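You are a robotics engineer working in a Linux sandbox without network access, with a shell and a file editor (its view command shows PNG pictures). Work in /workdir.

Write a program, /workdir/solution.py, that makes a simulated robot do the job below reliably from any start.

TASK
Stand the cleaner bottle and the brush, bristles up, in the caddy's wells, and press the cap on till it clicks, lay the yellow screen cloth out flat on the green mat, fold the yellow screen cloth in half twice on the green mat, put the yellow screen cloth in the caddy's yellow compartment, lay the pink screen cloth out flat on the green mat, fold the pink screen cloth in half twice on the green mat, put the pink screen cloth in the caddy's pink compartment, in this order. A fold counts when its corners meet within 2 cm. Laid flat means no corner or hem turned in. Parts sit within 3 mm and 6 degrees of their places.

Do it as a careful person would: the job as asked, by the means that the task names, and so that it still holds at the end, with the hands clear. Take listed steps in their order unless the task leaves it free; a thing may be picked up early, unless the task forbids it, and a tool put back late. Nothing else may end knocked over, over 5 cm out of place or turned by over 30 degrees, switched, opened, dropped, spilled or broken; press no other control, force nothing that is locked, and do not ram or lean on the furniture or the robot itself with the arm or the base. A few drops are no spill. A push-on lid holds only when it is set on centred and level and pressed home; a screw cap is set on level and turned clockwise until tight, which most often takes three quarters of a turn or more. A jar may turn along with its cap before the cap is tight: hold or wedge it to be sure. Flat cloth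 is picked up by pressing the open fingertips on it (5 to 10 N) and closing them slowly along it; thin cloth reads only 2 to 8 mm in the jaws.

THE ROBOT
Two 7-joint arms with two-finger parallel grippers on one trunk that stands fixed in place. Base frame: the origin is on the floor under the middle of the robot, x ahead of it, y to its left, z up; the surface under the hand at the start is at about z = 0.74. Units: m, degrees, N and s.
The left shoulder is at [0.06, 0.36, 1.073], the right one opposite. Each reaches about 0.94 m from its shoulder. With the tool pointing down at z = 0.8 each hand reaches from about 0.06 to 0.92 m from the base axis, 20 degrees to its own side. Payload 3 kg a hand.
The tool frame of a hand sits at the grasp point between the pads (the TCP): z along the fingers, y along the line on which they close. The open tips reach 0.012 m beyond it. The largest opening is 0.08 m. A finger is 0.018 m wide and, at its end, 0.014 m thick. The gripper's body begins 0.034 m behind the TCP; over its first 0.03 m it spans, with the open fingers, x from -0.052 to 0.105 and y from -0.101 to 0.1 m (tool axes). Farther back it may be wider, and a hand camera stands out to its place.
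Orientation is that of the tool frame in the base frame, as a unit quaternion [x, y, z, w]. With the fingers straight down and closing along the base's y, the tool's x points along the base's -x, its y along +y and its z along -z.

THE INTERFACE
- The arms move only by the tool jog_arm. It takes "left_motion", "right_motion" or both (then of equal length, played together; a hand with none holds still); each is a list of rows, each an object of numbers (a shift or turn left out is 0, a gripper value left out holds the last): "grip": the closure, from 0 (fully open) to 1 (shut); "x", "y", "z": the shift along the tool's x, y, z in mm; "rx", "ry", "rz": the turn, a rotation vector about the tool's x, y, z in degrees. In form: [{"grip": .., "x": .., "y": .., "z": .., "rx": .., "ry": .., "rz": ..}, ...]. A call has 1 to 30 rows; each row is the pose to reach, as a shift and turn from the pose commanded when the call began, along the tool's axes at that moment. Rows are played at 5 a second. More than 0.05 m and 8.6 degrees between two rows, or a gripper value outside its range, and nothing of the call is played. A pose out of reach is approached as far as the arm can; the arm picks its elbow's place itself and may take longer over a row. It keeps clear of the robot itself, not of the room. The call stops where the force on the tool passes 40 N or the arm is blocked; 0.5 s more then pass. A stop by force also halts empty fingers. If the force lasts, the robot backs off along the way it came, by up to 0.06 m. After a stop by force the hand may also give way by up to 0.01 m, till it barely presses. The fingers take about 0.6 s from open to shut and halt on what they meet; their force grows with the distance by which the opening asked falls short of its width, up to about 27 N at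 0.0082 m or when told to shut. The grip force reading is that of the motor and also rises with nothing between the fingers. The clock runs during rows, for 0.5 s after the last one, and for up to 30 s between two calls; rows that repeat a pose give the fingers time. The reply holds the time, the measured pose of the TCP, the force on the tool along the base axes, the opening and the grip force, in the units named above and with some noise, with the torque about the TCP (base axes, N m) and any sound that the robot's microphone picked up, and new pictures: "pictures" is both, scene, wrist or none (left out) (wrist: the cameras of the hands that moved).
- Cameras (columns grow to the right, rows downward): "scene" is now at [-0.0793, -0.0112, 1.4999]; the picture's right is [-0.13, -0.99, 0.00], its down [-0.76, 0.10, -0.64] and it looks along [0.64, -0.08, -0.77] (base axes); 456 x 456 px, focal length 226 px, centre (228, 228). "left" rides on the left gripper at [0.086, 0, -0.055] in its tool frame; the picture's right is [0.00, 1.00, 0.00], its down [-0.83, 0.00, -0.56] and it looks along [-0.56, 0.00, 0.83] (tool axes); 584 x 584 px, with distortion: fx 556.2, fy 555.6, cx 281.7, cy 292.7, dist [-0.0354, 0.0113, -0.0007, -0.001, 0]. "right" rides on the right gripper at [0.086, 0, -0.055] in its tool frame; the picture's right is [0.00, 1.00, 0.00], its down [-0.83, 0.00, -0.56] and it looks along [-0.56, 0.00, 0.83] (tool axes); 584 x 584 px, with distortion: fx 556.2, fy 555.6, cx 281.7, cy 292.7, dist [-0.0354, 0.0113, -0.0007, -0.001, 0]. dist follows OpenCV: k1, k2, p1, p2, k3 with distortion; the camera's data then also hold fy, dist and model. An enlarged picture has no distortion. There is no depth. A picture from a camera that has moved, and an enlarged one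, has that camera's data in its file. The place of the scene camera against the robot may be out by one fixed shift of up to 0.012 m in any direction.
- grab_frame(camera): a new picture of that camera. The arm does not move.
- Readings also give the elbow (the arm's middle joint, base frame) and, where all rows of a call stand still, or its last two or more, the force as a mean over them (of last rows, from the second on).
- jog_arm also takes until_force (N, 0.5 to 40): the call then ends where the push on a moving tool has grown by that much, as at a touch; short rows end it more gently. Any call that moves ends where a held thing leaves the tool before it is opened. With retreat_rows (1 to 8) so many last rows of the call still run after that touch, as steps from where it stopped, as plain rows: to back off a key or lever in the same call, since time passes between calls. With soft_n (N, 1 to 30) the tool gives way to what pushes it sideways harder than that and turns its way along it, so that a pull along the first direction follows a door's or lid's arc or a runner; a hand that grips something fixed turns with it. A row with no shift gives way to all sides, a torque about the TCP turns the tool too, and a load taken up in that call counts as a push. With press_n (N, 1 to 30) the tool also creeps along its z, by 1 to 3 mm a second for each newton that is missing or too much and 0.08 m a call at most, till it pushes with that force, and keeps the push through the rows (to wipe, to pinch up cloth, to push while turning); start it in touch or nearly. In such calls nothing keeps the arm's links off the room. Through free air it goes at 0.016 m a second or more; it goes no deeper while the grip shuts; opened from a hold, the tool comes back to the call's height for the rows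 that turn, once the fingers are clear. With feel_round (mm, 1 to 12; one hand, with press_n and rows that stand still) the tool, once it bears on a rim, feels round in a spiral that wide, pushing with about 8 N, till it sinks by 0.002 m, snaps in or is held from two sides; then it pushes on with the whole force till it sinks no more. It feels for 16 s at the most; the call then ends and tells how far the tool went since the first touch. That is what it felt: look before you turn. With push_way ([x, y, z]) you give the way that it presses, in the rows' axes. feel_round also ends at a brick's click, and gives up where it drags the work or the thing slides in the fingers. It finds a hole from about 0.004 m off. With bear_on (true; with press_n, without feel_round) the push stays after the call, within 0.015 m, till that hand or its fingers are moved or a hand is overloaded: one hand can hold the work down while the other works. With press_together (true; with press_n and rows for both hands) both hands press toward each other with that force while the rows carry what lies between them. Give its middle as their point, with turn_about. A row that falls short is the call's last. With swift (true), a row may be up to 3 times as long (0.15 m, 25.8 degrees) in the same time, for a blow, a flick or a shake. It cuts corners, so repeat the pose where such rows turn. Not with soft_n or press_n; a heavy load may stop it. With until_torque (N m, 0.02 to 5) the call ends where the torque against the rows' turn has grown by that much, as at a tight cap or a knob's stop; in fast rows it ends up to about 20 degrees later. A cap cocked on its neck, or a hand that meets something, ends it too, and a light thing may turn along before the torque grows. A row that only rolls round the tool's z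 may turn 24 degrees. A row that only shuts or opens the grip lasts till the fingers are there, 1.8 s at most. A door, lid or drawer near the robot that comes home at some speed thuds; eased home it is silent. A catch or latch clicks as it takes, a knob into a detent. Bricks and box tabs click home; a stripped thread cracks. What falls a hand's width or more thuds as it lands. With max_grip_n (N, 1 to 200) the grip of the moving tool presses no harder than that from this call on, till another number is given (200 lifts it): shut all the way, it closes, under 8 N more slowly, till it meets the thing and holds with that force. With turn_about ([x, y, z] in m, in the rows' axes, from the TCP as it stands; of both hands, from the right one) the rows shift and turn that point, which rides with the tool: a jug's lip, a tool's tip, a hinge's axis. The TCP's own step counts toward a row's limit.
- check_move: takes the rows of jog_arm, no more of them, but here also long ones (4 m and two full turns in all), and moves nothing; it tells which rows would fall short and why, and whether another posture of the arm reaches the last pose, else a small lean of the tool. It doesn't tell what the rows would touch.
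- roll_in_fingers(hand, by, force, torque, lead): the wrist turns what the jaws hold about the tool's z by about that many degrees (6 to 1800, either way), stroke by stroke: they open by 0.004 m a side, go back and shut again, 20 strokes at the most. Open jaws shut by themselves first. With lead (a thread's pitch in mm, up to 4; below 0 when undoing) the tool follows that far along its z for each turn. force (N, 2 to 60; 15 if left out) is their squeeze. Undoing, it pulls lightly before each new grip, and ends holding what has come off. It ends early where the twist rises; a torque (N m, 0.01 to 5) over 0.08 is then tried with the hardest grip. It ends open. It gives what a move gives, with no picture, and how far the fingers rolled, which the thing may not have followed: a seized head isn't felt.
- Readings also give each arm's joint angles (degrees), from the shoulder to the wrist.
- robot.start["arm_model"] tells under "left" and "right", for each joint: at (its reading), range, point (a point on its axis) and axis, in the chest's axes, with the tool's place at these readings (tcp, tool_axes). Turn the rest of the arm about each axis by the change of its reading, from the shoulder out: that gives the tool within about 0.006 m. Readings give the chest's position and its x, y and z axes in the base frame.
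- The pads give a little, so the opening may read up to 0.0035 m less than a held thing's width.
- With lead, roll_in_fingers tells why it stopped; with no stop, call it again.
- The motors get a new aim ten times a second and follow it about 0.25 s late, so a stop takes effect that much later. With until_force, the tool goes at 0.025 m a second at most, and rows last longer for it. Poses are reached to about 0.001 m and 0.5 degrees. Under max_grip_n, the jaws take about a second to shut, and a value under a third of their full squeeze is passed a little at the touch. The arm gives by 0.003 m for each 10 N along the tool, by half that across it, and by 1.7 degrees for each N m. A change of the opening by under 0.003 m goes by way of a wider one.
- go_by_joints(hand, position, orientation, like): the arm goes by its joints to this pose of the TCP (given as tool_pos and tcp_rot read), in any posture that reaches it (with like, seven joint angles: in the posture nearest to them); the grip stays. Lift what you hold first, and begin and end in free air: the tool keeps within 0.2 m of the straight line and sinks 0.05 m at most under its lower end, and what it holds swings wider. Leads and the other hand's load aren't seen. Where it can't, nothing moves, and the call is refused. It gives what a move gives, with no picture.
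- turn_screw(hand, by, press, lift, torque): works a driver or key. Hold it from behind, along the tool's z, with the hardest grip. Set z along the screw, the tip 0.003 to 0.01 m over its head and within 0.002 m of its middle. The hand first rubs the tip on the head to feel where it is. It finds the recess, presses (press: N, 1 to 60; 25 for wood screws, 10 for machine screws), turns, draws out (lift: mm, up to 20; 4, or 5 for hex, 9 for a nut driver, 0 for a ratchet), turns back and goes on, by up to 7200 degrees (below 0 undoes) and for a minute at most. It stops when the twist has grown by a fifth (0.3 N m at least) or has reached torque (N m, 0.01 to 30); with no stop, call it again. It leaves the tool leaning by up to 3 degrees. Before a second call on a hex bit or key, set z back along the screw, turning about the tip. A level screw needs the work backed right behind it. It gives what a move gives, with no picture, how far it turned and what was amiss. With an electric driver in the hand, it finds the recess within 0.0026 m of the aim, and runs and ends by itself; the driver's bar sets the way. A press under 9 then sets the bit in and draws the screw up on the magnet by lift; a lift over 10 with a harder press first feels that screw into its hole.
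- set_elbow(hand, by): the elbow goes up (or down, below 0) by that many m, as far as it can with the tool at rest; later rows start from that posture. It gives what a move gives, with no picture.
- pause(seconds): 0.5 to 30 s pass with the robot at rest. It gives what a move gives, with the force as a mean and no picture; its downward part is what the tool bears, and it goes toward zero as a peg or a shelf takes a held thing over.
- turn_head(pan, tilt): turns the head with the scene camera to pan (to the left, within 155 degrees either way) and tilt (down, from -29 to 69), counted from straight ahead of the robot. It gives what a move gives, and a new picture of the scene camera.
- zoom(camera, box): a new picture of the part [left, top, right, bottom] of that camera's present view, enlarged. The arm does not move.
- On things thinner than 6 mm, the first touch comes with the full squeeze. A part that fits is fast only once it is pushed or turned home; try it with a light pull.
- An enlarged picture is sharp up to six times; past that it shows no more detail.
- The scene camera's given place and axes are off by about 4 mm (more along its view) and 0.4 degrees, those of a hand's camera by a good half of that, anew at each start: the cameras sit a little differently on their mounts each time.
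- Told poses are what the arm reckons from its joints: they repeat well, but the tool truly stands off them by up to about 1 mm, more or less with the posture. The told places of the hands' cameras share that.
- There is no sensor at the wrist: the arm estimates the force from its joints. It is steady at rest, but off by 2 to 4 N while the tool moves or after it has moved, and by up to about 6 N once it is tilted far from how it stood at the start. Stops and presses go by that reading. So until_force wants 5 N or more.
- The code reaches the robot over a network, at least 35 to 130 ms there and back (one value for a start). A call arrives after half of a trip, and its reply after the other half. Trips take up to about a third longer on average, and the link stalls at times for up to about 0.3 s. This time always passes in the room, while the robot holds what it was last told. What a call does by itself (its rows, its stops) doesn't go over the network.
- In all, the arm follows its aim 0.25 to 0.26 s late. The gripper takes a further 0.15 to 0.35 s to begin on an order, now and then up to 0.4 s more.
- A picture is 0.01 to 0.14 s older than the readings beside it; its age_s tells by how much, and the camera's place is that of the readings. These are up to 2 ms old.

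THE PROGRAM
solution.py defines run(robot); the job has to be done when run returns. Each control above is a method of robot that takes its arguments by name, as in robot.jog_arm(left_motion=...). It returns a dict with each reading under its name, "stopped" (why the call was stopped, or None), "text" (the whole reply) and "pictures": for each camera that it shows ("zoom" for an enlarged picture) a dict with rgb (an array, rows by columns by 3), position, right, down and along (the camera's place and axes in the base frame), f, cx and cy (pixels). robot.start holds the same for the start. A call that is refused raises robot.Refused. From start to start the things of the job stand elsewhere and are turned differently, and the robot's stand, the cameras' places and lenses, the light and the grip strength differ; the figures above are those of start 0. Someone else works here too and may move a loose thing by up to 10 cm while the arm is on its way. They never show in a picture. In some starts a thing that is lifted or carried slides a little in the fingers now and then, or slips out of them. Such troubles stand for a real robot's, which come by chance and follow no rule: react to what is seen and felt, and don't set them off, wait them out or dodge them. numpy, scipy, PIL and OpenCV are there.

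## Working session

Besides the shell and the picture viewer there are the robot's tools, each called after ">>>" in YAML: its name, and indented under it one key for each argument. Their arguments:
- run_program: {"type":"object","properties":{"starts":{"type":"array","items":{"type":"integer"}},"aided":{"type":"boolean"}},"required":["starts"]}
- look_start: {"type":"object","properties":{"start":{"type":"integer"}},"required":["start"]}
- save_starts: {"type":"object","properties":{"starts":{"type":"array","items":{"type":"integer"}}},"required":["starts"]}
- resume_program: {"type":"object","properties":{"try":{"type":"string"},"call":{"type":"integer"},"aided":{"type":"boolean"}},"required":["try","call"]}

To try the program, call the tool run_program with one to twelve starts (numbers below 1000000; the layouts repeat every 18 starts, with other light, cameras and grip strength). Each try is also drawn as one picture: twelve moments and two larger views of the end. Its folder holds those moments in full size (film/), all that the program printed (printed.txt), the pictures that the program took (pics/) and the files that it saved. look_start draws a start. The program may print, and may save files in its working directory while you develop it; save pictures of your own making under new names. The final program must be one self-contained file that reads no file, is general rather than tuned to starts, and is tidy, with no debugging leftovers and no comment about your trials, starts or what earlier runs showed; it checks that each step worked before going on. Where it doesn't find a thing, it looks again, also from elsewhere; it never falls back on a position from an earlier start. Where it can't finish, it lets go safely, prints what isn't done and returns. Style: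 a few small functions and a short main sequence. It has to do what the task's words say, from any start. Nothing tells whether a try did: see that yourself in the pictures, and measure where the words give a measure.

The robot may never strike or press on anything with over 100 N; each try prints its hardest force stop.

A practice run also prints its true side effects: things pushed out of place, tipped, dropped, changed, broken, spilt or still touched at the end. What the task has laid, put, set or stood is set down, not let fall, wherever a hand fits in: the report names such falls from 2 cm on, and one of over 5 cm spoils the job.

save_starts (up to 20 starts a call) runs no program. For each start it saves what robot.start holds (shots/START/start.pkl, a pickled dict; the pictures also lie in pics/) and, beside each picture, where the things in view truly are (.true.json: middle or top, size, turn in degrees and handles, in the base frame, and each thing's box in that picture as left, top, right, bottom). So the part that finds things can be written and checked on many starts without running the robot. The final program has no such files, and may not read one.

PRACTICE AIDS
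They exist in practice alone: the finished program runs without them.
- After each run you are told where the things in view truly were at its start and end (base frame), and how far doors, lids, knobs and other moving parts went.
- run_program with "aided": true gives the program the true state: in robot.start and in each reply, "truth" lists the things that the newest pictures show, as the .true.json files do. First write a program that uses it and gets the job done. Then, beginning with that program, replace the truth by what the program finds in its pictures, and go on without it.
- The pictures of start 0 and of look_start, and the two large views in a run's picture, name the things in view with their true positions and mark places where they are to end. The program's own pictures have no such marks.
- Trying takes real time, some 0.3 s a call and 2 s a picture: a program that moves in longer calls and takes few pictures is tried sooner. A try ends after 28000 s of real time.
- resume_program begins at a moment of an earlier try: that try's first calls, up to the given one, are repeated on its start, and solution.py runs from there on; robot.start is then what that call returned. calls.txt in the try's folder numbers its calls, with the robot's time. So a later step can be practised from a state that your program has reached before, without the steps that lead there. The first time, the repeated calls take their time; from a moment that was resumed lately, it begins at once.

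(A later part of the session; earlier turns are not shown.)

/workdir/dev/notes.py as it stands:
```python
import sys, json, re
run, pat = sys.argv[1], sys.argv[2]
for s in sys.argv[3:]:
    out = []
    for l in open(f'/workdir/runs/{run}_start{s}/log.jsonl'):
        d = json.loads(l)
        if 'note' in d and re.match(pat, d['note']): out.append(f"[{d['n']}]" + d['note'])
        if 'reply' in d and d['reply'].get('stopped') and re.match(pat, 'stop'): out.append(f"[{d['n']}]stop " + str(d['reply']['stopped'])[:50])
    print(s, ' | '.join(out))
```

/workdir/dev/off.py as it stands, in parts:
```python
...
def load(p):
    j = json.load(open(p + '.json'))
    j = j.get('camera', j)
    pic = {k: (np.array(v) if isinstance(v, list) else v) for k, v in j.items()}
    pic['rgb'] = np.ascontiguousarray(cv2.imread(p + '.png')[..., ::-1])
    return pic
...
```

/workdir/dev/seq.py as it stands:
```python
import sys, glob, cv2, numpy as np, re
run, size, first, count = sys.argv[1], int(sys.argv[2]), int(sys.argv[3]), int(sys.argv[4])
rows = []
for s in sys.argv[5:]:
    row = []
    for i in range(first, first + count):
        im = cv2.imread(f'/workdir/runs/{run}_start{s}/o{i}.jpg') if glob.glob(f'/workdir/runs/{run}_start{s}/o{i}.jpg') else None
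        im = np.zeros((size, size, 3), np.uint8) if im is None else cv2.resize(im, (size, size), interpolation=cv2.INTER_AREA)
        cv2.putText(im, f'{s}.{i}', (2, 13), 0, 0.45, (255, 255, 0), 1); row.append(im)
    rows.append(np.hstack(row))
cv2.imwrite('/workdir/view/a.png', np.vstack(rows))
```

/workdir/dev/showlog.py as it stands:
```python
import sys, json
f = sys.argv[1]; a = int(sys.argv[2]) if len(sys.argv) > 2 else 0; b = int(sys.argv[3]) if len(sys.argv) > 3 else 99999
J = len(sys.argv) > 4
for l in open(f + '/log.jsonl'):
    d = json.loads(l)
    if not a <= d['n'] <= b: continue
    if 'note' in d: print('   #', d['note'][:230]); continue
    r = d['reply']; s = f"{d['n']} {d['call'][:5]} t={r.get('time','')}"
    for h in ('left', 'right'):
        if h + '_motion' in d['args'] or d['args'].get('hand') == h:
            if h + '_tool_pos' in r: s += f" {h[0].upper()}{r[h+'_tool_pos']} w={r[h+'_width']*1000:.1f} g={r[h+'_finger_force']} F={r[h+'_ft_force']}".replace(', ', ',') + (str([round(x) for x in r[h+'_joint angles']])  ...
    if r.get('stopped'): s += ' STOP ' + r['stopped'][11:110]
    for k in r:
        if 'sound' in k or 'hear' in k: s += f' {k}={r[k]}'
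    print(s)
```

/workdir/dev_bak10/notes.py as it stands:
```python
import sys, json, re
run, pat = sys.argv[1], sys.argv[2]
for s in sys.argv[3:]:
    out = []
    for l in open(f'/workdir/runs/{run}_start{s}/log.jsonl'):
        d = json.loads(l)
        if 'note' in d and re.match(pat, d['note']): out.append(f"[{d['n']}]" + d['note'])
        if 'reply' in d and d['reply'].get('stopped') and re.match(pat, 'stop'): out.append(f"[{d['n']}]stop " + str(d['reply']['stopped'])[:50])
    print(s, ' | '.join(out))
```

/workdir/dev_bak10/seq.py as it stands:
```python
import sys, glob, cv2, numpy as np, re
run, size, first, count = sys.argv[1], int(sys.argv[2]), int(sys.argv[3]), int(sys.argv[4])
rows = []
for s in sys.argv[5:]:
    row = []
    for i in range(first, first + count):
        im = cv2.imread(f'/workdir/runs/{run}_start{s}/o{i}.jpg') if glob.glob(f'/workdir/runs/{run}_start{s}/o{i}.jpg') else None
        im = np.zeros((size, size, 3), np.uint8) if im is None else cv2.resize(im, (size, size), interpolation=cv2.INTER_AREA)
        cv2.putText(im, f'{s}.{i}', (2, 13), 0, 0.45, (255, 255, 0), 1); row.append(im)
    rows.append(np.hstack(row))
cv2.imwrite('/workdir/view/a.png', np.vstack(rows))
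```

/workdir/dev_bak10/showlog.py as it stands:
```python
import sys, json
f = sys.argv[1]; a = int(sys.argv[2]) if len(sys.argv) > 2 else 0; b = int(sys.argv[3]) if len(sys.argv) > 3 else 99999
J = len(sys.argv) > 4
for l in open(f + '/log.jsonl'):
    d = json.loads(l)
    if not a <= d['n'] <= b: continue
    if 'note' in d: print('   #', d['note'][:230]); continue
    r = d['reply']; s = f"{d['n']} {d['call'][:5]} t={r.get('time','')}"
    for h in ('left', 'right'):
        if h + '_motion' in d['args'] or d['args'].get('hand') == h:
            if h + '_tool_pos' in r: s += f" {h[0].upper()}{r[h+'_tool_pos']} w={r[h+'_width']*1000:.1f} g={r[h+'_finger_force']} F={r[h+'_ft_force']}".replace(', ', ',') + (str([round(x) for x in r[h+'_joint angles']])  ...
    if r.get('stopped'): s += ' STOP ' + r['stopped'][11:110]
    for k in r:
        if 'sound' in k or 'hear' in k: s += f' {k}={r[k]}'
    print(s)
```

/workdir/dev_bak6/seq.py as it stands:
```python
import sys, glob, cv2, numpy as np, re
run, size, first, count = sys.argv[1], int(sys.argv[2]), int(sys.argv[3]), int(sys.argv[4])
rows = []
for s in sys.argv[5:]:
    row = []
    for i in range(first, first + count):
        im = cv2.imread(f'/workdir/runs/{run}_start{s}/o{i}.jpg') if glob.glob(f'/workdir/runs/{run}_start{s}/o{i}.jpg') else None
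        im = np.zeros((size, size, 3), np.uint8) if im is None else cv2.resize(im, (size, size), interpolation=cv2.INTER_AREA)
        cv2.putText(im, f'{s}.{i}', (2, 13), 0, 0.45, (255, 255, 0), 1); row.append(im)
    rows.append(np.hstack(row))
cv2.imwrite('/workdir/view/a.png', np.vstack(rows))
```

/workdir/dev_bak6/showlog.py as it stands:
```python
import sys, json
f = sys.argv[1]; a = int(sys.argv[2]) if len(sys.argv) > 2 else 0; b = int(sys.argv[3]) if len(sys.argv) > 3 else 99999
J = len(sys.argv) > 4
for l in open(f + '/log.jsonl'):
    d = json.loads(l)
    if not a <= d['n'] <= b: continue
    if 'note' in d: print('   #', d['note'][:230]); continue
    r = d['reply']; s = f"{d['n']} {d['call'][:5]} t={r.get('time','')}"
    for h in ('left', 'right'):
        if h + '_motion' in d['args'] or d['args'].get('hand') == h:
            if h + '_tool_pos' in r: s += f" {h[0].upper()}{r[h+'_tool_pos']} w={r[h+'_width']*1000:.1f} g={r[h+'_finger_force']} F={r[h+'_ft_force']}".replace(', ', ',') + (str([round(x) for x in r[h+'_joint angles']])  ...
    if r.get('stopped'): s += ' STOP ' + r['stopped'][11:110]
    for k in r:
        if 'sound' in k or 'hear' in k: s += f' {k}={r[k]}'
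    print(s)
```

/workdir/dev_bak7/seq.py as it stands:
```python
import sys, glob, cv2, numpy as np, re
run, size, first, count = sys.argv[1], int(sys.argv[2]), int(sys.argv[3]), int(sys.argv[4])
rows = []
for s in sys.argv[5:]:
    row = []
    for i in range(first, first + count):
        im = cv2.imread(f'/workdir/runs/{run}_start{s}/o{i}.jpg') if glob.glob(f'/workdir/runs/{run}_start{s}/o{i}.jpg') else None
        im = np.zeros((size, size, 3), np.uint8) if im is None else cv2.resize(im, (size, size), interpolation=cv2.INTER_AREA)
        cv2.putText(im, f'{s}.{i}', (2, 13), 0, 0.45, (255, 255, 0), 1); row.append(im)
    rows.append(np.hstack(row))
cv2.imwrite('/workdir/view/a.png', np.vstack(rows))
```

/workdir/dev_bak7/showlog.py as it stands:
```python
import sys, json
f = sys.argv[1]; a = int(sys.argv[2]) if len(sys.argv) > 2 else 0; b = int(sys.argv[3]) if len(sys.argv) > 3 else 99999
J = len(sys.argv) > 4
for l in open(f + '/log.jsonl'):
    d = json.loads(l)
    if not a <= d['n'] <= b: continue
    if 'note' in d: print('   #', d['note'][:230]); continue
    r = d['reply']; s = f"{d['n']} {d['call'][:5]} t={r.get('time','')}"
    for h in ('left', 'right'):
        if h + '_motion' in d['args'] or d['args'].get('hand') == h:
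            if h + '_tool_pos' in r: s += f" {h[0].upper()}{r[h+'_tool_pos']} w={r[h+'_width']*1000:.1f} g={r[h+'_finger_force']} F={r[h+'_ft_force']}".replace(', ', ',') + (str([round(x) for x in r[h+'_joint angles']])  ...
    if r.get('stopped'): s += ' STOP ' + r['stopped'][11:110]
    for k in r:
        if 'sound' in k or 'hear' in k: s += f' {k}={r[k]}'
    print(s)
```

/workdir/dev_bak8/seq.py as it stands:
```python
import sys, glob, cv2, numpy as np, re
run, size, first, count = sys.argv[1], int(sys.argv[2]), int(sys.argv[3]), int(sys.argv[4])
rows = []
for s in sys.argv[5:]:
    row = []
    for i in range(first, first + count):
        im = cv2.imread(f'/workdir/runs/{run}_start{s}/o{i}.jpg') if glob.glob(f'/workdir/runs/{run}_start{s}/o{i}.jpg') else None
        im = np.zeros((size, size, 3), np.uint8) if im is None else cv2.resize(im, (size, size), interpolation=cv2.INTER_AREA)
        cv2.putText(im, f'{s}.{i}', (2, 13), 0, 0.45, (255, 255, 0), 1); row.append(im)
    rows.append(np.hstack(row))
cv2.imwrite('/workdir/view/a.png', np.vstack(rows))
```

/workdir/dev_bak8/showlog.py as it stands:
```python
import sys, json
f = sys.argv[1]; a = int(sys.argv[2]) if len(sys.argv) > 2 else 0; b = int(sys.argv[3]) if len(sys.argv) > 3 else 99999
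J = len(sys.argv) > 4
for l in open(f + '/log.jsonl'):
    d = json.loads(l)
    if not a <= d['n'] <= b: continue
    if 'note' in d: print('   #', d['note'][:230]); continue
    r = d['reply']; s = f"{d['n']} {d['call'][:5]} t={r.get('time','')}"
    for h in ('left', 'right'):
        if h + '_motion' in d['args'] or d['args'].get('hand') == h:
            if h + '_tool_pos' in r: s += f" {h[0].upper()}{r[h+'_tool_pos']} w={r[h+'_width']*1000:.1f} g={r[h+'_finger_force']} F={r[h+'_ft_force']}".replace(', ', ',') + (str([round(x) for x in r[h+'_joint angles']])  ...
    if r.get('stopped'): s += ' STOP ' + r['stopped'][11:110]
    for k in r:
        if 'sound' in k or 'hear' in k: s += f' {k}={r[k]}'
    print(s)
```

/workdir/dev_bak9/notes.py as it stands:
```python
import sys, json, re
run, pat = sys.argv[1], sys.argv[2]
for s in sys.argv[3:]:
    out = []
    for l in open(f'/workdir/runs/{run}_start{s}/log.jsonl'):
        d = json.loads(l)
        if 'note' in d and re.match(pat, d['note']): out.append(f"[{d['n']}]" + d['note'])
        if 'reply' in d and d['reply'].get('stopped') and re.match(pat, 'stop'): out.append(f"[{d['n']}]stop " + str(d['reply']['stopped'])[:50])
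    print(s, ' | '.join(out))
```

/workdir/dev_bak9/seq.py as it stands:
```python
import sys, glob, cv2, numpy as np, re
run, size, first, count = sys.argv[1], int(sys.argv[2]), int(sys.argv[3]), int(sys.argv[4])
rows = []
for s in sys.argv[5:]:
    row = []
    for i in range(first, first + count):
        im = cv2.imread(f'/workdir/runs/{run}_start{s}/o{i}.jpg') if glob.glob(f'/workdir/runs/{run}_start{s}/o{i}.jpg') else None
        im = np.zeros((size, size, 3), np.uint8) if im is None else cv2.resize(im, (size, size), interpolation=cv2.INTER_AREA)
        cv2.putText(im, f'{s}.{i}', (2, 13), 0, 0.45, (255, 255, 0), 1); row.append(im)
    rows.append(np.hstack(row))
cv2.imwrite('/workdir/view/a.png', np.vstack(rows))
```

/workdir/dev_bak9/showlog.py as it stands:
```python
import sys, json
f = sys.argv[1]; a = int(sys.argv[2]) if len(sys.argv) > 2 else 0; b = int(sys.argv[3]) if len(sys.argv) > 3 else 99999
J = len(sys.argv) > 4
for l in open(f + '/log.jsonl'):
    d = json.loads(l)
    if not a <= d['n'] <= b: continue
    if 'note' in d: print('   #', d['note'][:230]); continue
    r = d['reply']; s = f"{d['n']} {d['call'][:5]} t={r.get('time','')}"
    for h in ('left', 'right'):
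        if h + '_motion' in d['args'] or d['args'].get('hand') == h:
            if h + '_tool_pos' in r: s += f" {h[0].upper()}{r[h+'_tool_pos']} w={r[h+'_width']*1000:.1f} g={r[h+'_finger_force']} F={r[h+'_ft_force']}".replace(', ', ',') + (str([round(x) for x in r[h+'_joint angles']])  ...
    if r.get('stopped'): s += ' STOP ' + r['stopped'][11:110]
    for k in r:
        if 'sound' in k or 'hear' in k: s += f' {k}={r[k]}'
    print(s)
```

```bash
cd /workdir; python3 dev/showlog.py runs/075_start97 283 294 | cut -c1-420; python3 - <<'EOF'
import json
L=[json.loads(l) for l in open('/workdir/runs/075_start97/log.jsonl')]
for d in L:
    if 'reply' in d and 286<=d['n']<=294 and d['call']=='jog_arm':
        r=d['reply']; print(d['n'], r['left_joint angles'], r['right_joint angles'], r['left_tcp_rot'], r['right_tcp_rot'], d['args'].get('left_motion',[0])[0])
EOF
```

```text
283 jog_a t=738.8 L[0.5488,0.221,0.762] w=60.1 g=0.0 F=[0.3,2.4,1.1] R[0.5248,-0.0374,0.7592] w=59.7 g=0.1 F=[1.2,1.1,0.2]
284 jog_a t=743.1 L[0.5501,0.2206,0.7539] w=12.5 g=2.0 F=[1.2,1.7,10.7] R[0.5258,-0.0365,0.7542] w=13.2 g=1.8 F=[1.4,1.1,11.0]
285 jog_a t=745.7 L[0.5489,0.2213,0.7602] w=2.6 g=20.8 F=[1.0,1.0,-1.0] R[0.5248,-0.0378,0.7606] w=2.6 g=21.5 F=[1.4,1.4,-1.4]
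   # held 0.0026 0.0026 -45
286 jog_a t=751.4 L[0.2201,0.27,0.9204] w=2.6 g=21.7 F=[2.0,0.3,-1.2] R[0.2081,0.0141,0.9195] w=2.6 g=21.4 F=[1.4,1.7,-1.0]
287 grab_ t=
   # now hang 298 [[-10,-149,3],[-5,140,3],[24,147,-2],[-10,-139,-2]] top 0.925 [(-1, 168, 2.6), (-1, 167, 2.6)]
288 jog_a t=752.3 L[0.2199,0.27,0.9194] w=2.6 g=21.3 F=[1.8,1.3,-0.5] R[0.2075,0.0141,0.9142] w=2.6 g=20.9 F=[1.0,1.7,-0.2]
289 jog_a t=754.0 R[0.2075,0.0141,0.9142] w=59.4 g=0.2 F=[1.0,1.6,-0.1]
290 jog_a t=754.8 L[0.2202,0.2701,0.9194] w=2.6 g=21.3 F=[1.1,0.6,0.5] R[0.2078,0.0141,0.9292] w=59.4 g=0.0 F=[2.1,1.2,-2.5]
291 jog_a t=756.1 L[0.22,0.27,0.9194] w=60.1 g=0.0 F=[2.3,1.4,-0.9]
292 jog_a t=757.0 L[0.2217,0.2696,0.8881] w=60.1 g=0.0 F=[0.8,0.7,-1.1]
293 jog_a t=758.2 L[0.2207,0.2698,0.9092] w=79.9 g=0.0 F=[0.1,1.7,-1.8] R[0.2078,0.0141,0.9533] w=79.5 g=0.1 F=[0.0,0.9,-0.4]
286 [-32.3, -87.2, 69.8, 173.7, 60.7, 106.4, -117.8] [16.6, -6.7, 46.5, 147.7, 29.3, 50.7, -48.7] [0.698, 0.696, -0.116, -0.119] [-0.695, 0.698, 0.119, -0.124] 25
288 [-32.4, -87.8, 70.3, 173.7, 61.1, 106.9, -118.1] [16.6, -5.7, 46.7, 147.9, 28.9, 49.5, -48.4] [0.698, 0.696, -0.116, -0.119] [-0.694, 0.699, 0.119, -0.124] 30
289 [-32.5, -87.8, 70.3, 173.7, 61.1, 106.8, -118.1] [16.6, -5.8, 46.7, 147.9, 28.9, 49.5, -48.4] [0.698, 0.696, -0.116, -0.119] [-0.694, 0.699, 0.119, -0.124] 0
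290 [-32.5, -87.8, 70.3, 173.7, 61.1, 106.8, -118.1] [17.0, -8.6, 46.0, 147.4, 30.1, 52.7, -48.9] [0.698, 0.696, -0.116, -0.119] [-0.694, 0.699, 0.119, -0.124] 25
291 [-32.4, -87.7, 70.3, 173.8, 61.1, 106.7, -118.0] [17.0, -8.6, 46.0, 147.4, 30.0, 52.7, -48.8] [0.698, 0.696, -0.116, -0.119] [-0.694, 0.699, 0.119, -0.124] 1
292 [-35.1, -98.6, 82.7, 173.5, 72.9, 116.2, -122.3] [17.0, -8.6, 46.0, 147.3, 30.0, 52.7, -48.8] [0.699, 0.695, -0.119, -0.123] [-0.694, 0.699, 0.119, -0.124] 2
293 [-36.1, -97.8, 76.7, 172.8, 66.9, 116.1, -122.7] [17.5, -12.6, 44.8, 146.2, 31.1, 57.5, -49.2] [0.699, 0.695, -0.118, -0.123] [-0.694, 0.699, 0.119, -0.123] 3
```

```bash
cd /workdir; python3 dev/seq.py 075 200 2 21 97; ls view | head
```

```text
a.png
b.png
s.png
s2.png
scenes0.png
scenes1.png
w_left.png
w_right.png
```

```bash
cd /workdir; cat dev/seq.py; ls -la view/*.png | head -4; python3 dev/notes.py 075 '^over' 96 98 99 100 101 102 103 104 105 106 107 | cut -c1-100 | tr '\n' ';'; python3 - <<'EOF'
import json
L=[json.loads(l) for l in open('/workdir/runs/075_start97/log.jsonl')]
for d in L:
    if 'reply' in d and d['call']=='jog_arm':
        r=d['reply']
        if min(r['left_tool_pos'][0],r['right_tool_pos'][0])<0.3: print(d['n'], r['left_tool_pos'], r['left_joint angles'], r['right_tool_pos'])
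        if d['n']==288: print(r['text'][:300])
EOF
```

```text
import sys, glob, cv2, numpy as np, re
run, size, first, count = sys.argv[1], int(sys.argv[2]), int(sys.argv[3]), int(sys.argv[4])
rows = []
for s in sys.argv[5:]:
    row = []
    for i in range(first, first + count):
        im = cv2.imread(f'/workdir/runs/{run}_start{s}/o{i}.jpg') if glob.glob(f'/workdir/runs/{run}_start{s}/o{i}.jpg') else None
        im = np.zeros((size, size, 3), np.uint8) if im is None else cv2.resize(im, (size, size), interpolation=cv2.INTER_AREA)
        cv2.putText(im, f'{s}.{i}', (2, 13), 0, 0.45, (255, 255, 0), 1); row.append(im)
    rows.append(np.hstack(row))
cv2.imwrite('/workdir/view/a.png', np.vstack(rows))
-rw-r--r-- 1 agent agent 1134598 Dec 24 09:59 view/a.png
-rw-r--r-- 1 agent agent  259516 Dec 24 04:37 view/b.png
-rw-r--r-- 1 agent agent  721329 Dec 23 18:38 view/s.png
-rw-r--r-- 1 agent agent 3598192 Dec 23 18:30 view/s2.png
96 [142]over 0.0044 0.0 | [269]over 0.0044 0.0;98 [153]over 0.0044 0.0 | [252]over 0.0042 0.0;99 [186]over 0.0042 0.0 | [297]over 0.0042 0.0;100 [134]over 0.0047 0.0 | [247]over 0.0044 0.0;101 [162]over 0.0041 0.0 | [261]over 0.0041 0.0;102 [246]over 0.0047 0.0;103 [188]over 0.0046 0.0;104 [140]over 0.0043 0.0 | [290]over 0.0043 0.0;105 [127]over 0.0043 0.0;106 [146]over 0.0044 0.0;107 [226]over 0.004 0.0;251 [0.2016, 0.1675, 1.0989] [25.3, -51.6, 13.4, 154.8, 20.9, 93.5, -59.8] [0.2029, 0.0013, 1.0994]
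252 [0.2018, 0.1743, 1.0989] [25.2, -52.5, 12.6, 155.4, 20.2, 94.0, -60.3] [0.2032, -0.0052, 1.0994]
273 [0.2017, 0.2178, 1.0393] [6.7, -60.9, 24.2, 165.3, 26.3, 93.9, -77.3] [0.2024, -0.0488, 1.0386]
274 [0.2018, 0.2225, 1.0392] [6.7, -61.4, 23.4, 165.7, 25.6, 94.1, -77.7] [0.202, -0.0544, 1.0385]
286 [0.2201, 0.27, 0.9204] [-32.3, -87.2, 69.8, 173.7, 60.7, 106.4, -117.8] [0.2081, 0.0141, 0.9195]
288 [0.2199, 0.27, 0.9194] [-32.4, -87.8, 70.3, 173.7, 61.1, 106.9, -118.1] [0.2075, 0.0141, 0.9142]
time: 752.3
left_tool_pos: [0.2199, 0.27, 0.9194]
left_tcp_rot: [0.698, 0.696, -0.116, -0.119]
left_ft_force: [1.8, 1.3, -0.5]
left_wrist_torque: [-0.06, -0.05, 0.08]
left_width: 0.0026
left_finger_force: 21.3
left_joint angles: [-32.4, -87.8, 70.3, 173.7, 61.1, 106.9, -118.1]
left_elbow: [-0.1641, 
289 [0.2201, 0.27, 0.9195] [-32.5, -87.8, 70.3, 173.7, 61.1, 106.8, -118.1] [0.2075, 0.0141, 0.9142]
290 [0.2202, 0.2701, 0.9194] [-32.5, -87.8, 70.3, 173.7, 61.1, 106.8, -118.1] [0.2078, 0.0141, 0.9292]
291 [0.22, 0.27, 0.9194] [-32.4, -87.7, 70.3, 173.8, 61.1, 106.7, -118.0] [0.2077, 0.0142, 0.9292]
292 [0.2217, 0.2696, 0.8881] [-35.1, -98.6, 82.7, 173.5, 72.9, 116.2, -122.3] [0.2076, 0.0144, 0.9292]
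293 [0.2207, 0.2698, 0.9092] [-36.1, -97.8, 76.7, 172.8, 66.9, 116.1, -122.7] [0.2078, 0.0141, 0.9533]
```

```bash
cd /workdir; python3 - <<'EOF'
import cv2, numpy as np
ims=[cv2.resize(cv2.imread(f'runs/075_start97/o{i}.jpg'),(220,220),interpolation=cv2.INTER_AREA) for i in range(2,20)]
for i,im in enumerate(ims): cv2.putText(im,str(i+2),(2,13),0,0.45,(255,255,0),1)
cv2.imwrite('view/a.png',np.vstack([np.hstack(ims[i:i+6]) for i in (0,6,12)]))
import json
for l in open('runs/075_start97/log.jsonl'):
    d=json.loads(l)
    if d.get('note','').startswith('seen'):
        n=int(d['note'].split()[1]); r=np.load(f'runs/075_start97/ring{n}.npy'); print(n, r.min(0).round(2), r.max(0).round(2), end='; ')
EOF
```

```text
0 [0.59 0.28] [0.83 0.5 ]; 1 [0.6  0.36] [0.74 0.53]; 2 [0.31 0.28] [0.5  0.46]; 3 [0.35 0.23] [0.54 0.44]; 4 [0.35 0.23] [0.54 0.44]; 5 [0.37 0.08] [0.52 0.43]; 6 [0.38 0.1 ] [0.57 0.47]; 7 [0.36 0.05] [0.53 0.4 ]; 8 [0.41 0.12] [0.54 0.43]; 9 [ 0.42 -0.02] [0.6  0.31]; 10 [0.38 0.16] [0.54 0.41]; 11 [0.41 0.3 ] [0.6 0.5]; 12 [0.39 0.14] [0.54 0.41]; 13 [0.38 0.24] [0.62 0.42]; 14 [0.4  0.13] [0.56 0.41]; 15 [0.42 0.18] [0.6  0.43]; 16 [0.42 0.23] [0.57 0.42]; 17 [0.42 0.28] [0.58 0.45]; 18 [0.35 0.16] [0.59 0.43]; 19 [ 0.39 -0.04] [0.59 0.23]; 20 [ 0.39 -0.05] [0.6  0.22]; 21 [ 0.38 -0.05] [0.67 0.24]; 22 [ 0.4  -0.07] [0.69 0.23]; 23 [ 0.38 -0.06] [0.7  0.24]; 
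```

View /workdir/view/a.png

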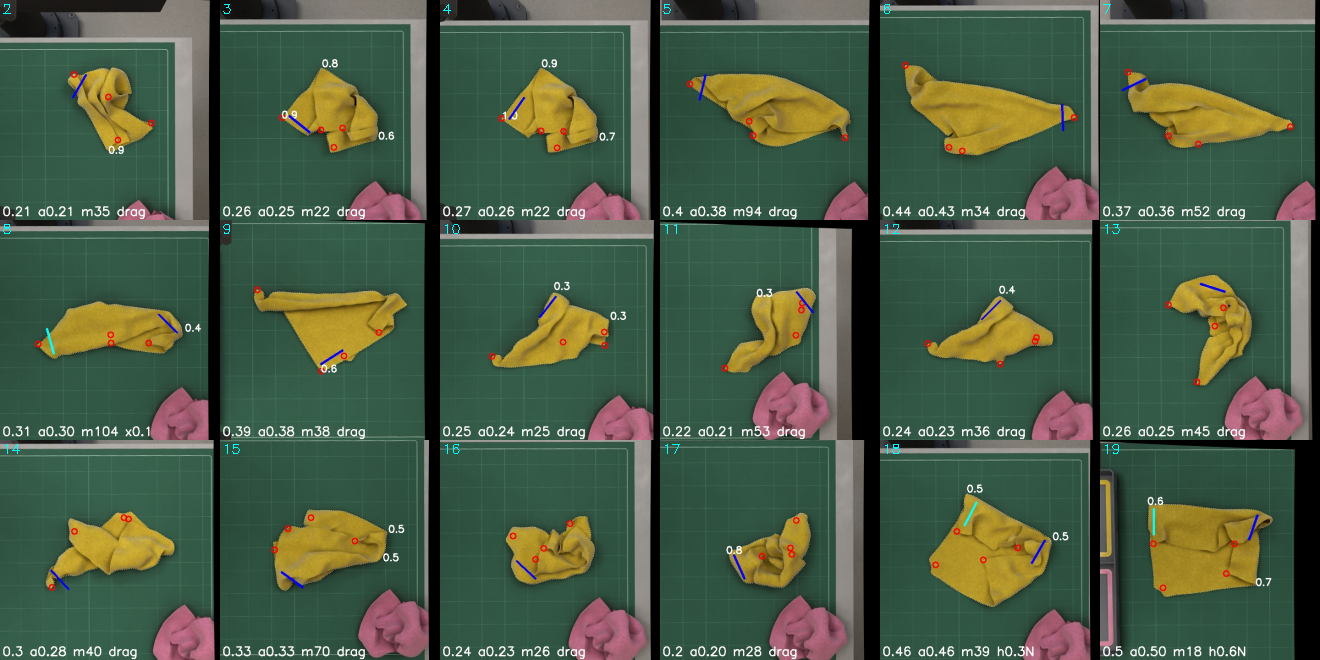

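```bash
cd /workdir; wc -l dev/*.py | tail -60; cat dev/mk2.sh
```

```text
    16 dev/folds.py
    17 dev/fstat.py
    12 dev/g1.py
    25 dev/h1.py
    31 dev/h10.py
    39 dev/h11.py
     7 dev/h12.py
    16 dev/h13.py
    29 dev/h14.py
    11 dev/h15.py
    22 dev/h16.py
    18 dev/h17.py
    13 dev/h2.py
    16 dev/h3.py
    32 dev/h4.py
    30 dev/h5.py
    42 dev/h6.py
    59 dev/h7.py
    31 dev/h8.py
    33 dev/h9.py
    86 dev/hooks.py
    26 dev/k0.py
    20 dev/k1.py
    20 dev/k2.py
    17 dev/k3.py
    11 dev/kinks.py
   148 dev/kit.py
    18 dev/known.py
     2 dev/known_gen.py
   122 dev/lib0.py
    27 dev/logger.py
    32 dev/main.py
    96 dev/mock.py
     4 dev/n.py
     9 dev/notes.py
    20 dev/off.py
    25 dev/p1.py
    18 dev/post.py
    68 dev/prim0.py
    13 dev/q1.py
    20 dev/rel.py
    10 dev/rep.py
    11 dev/seq.py
    14 dev/sheet.py
    15 dev/showlog.py
   524 dev/skills.py
    11 dev/sn.py
    11 dev/sn2.py
     8 dev/snaps.py
    30 dev/tenttest.py
   135 dev/things.py
    13 dev/tl.py
    21 dev/tucks.py
     3 dev/v0.py
     4 dev/v0b.py
     6 dev/v1.py
     2 dev/var_gen.py
    57 dev/vis0.py
    31 dev/x1.py
  3508 total
#!/bin/bash
cd /workdir/dev; cat core.py cam.py things.py cloth.py skills.py fold.py kit.py logger.py hooks.py "$@" > ../solution.py; python3 -m py_compile ../solution.py; date
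```

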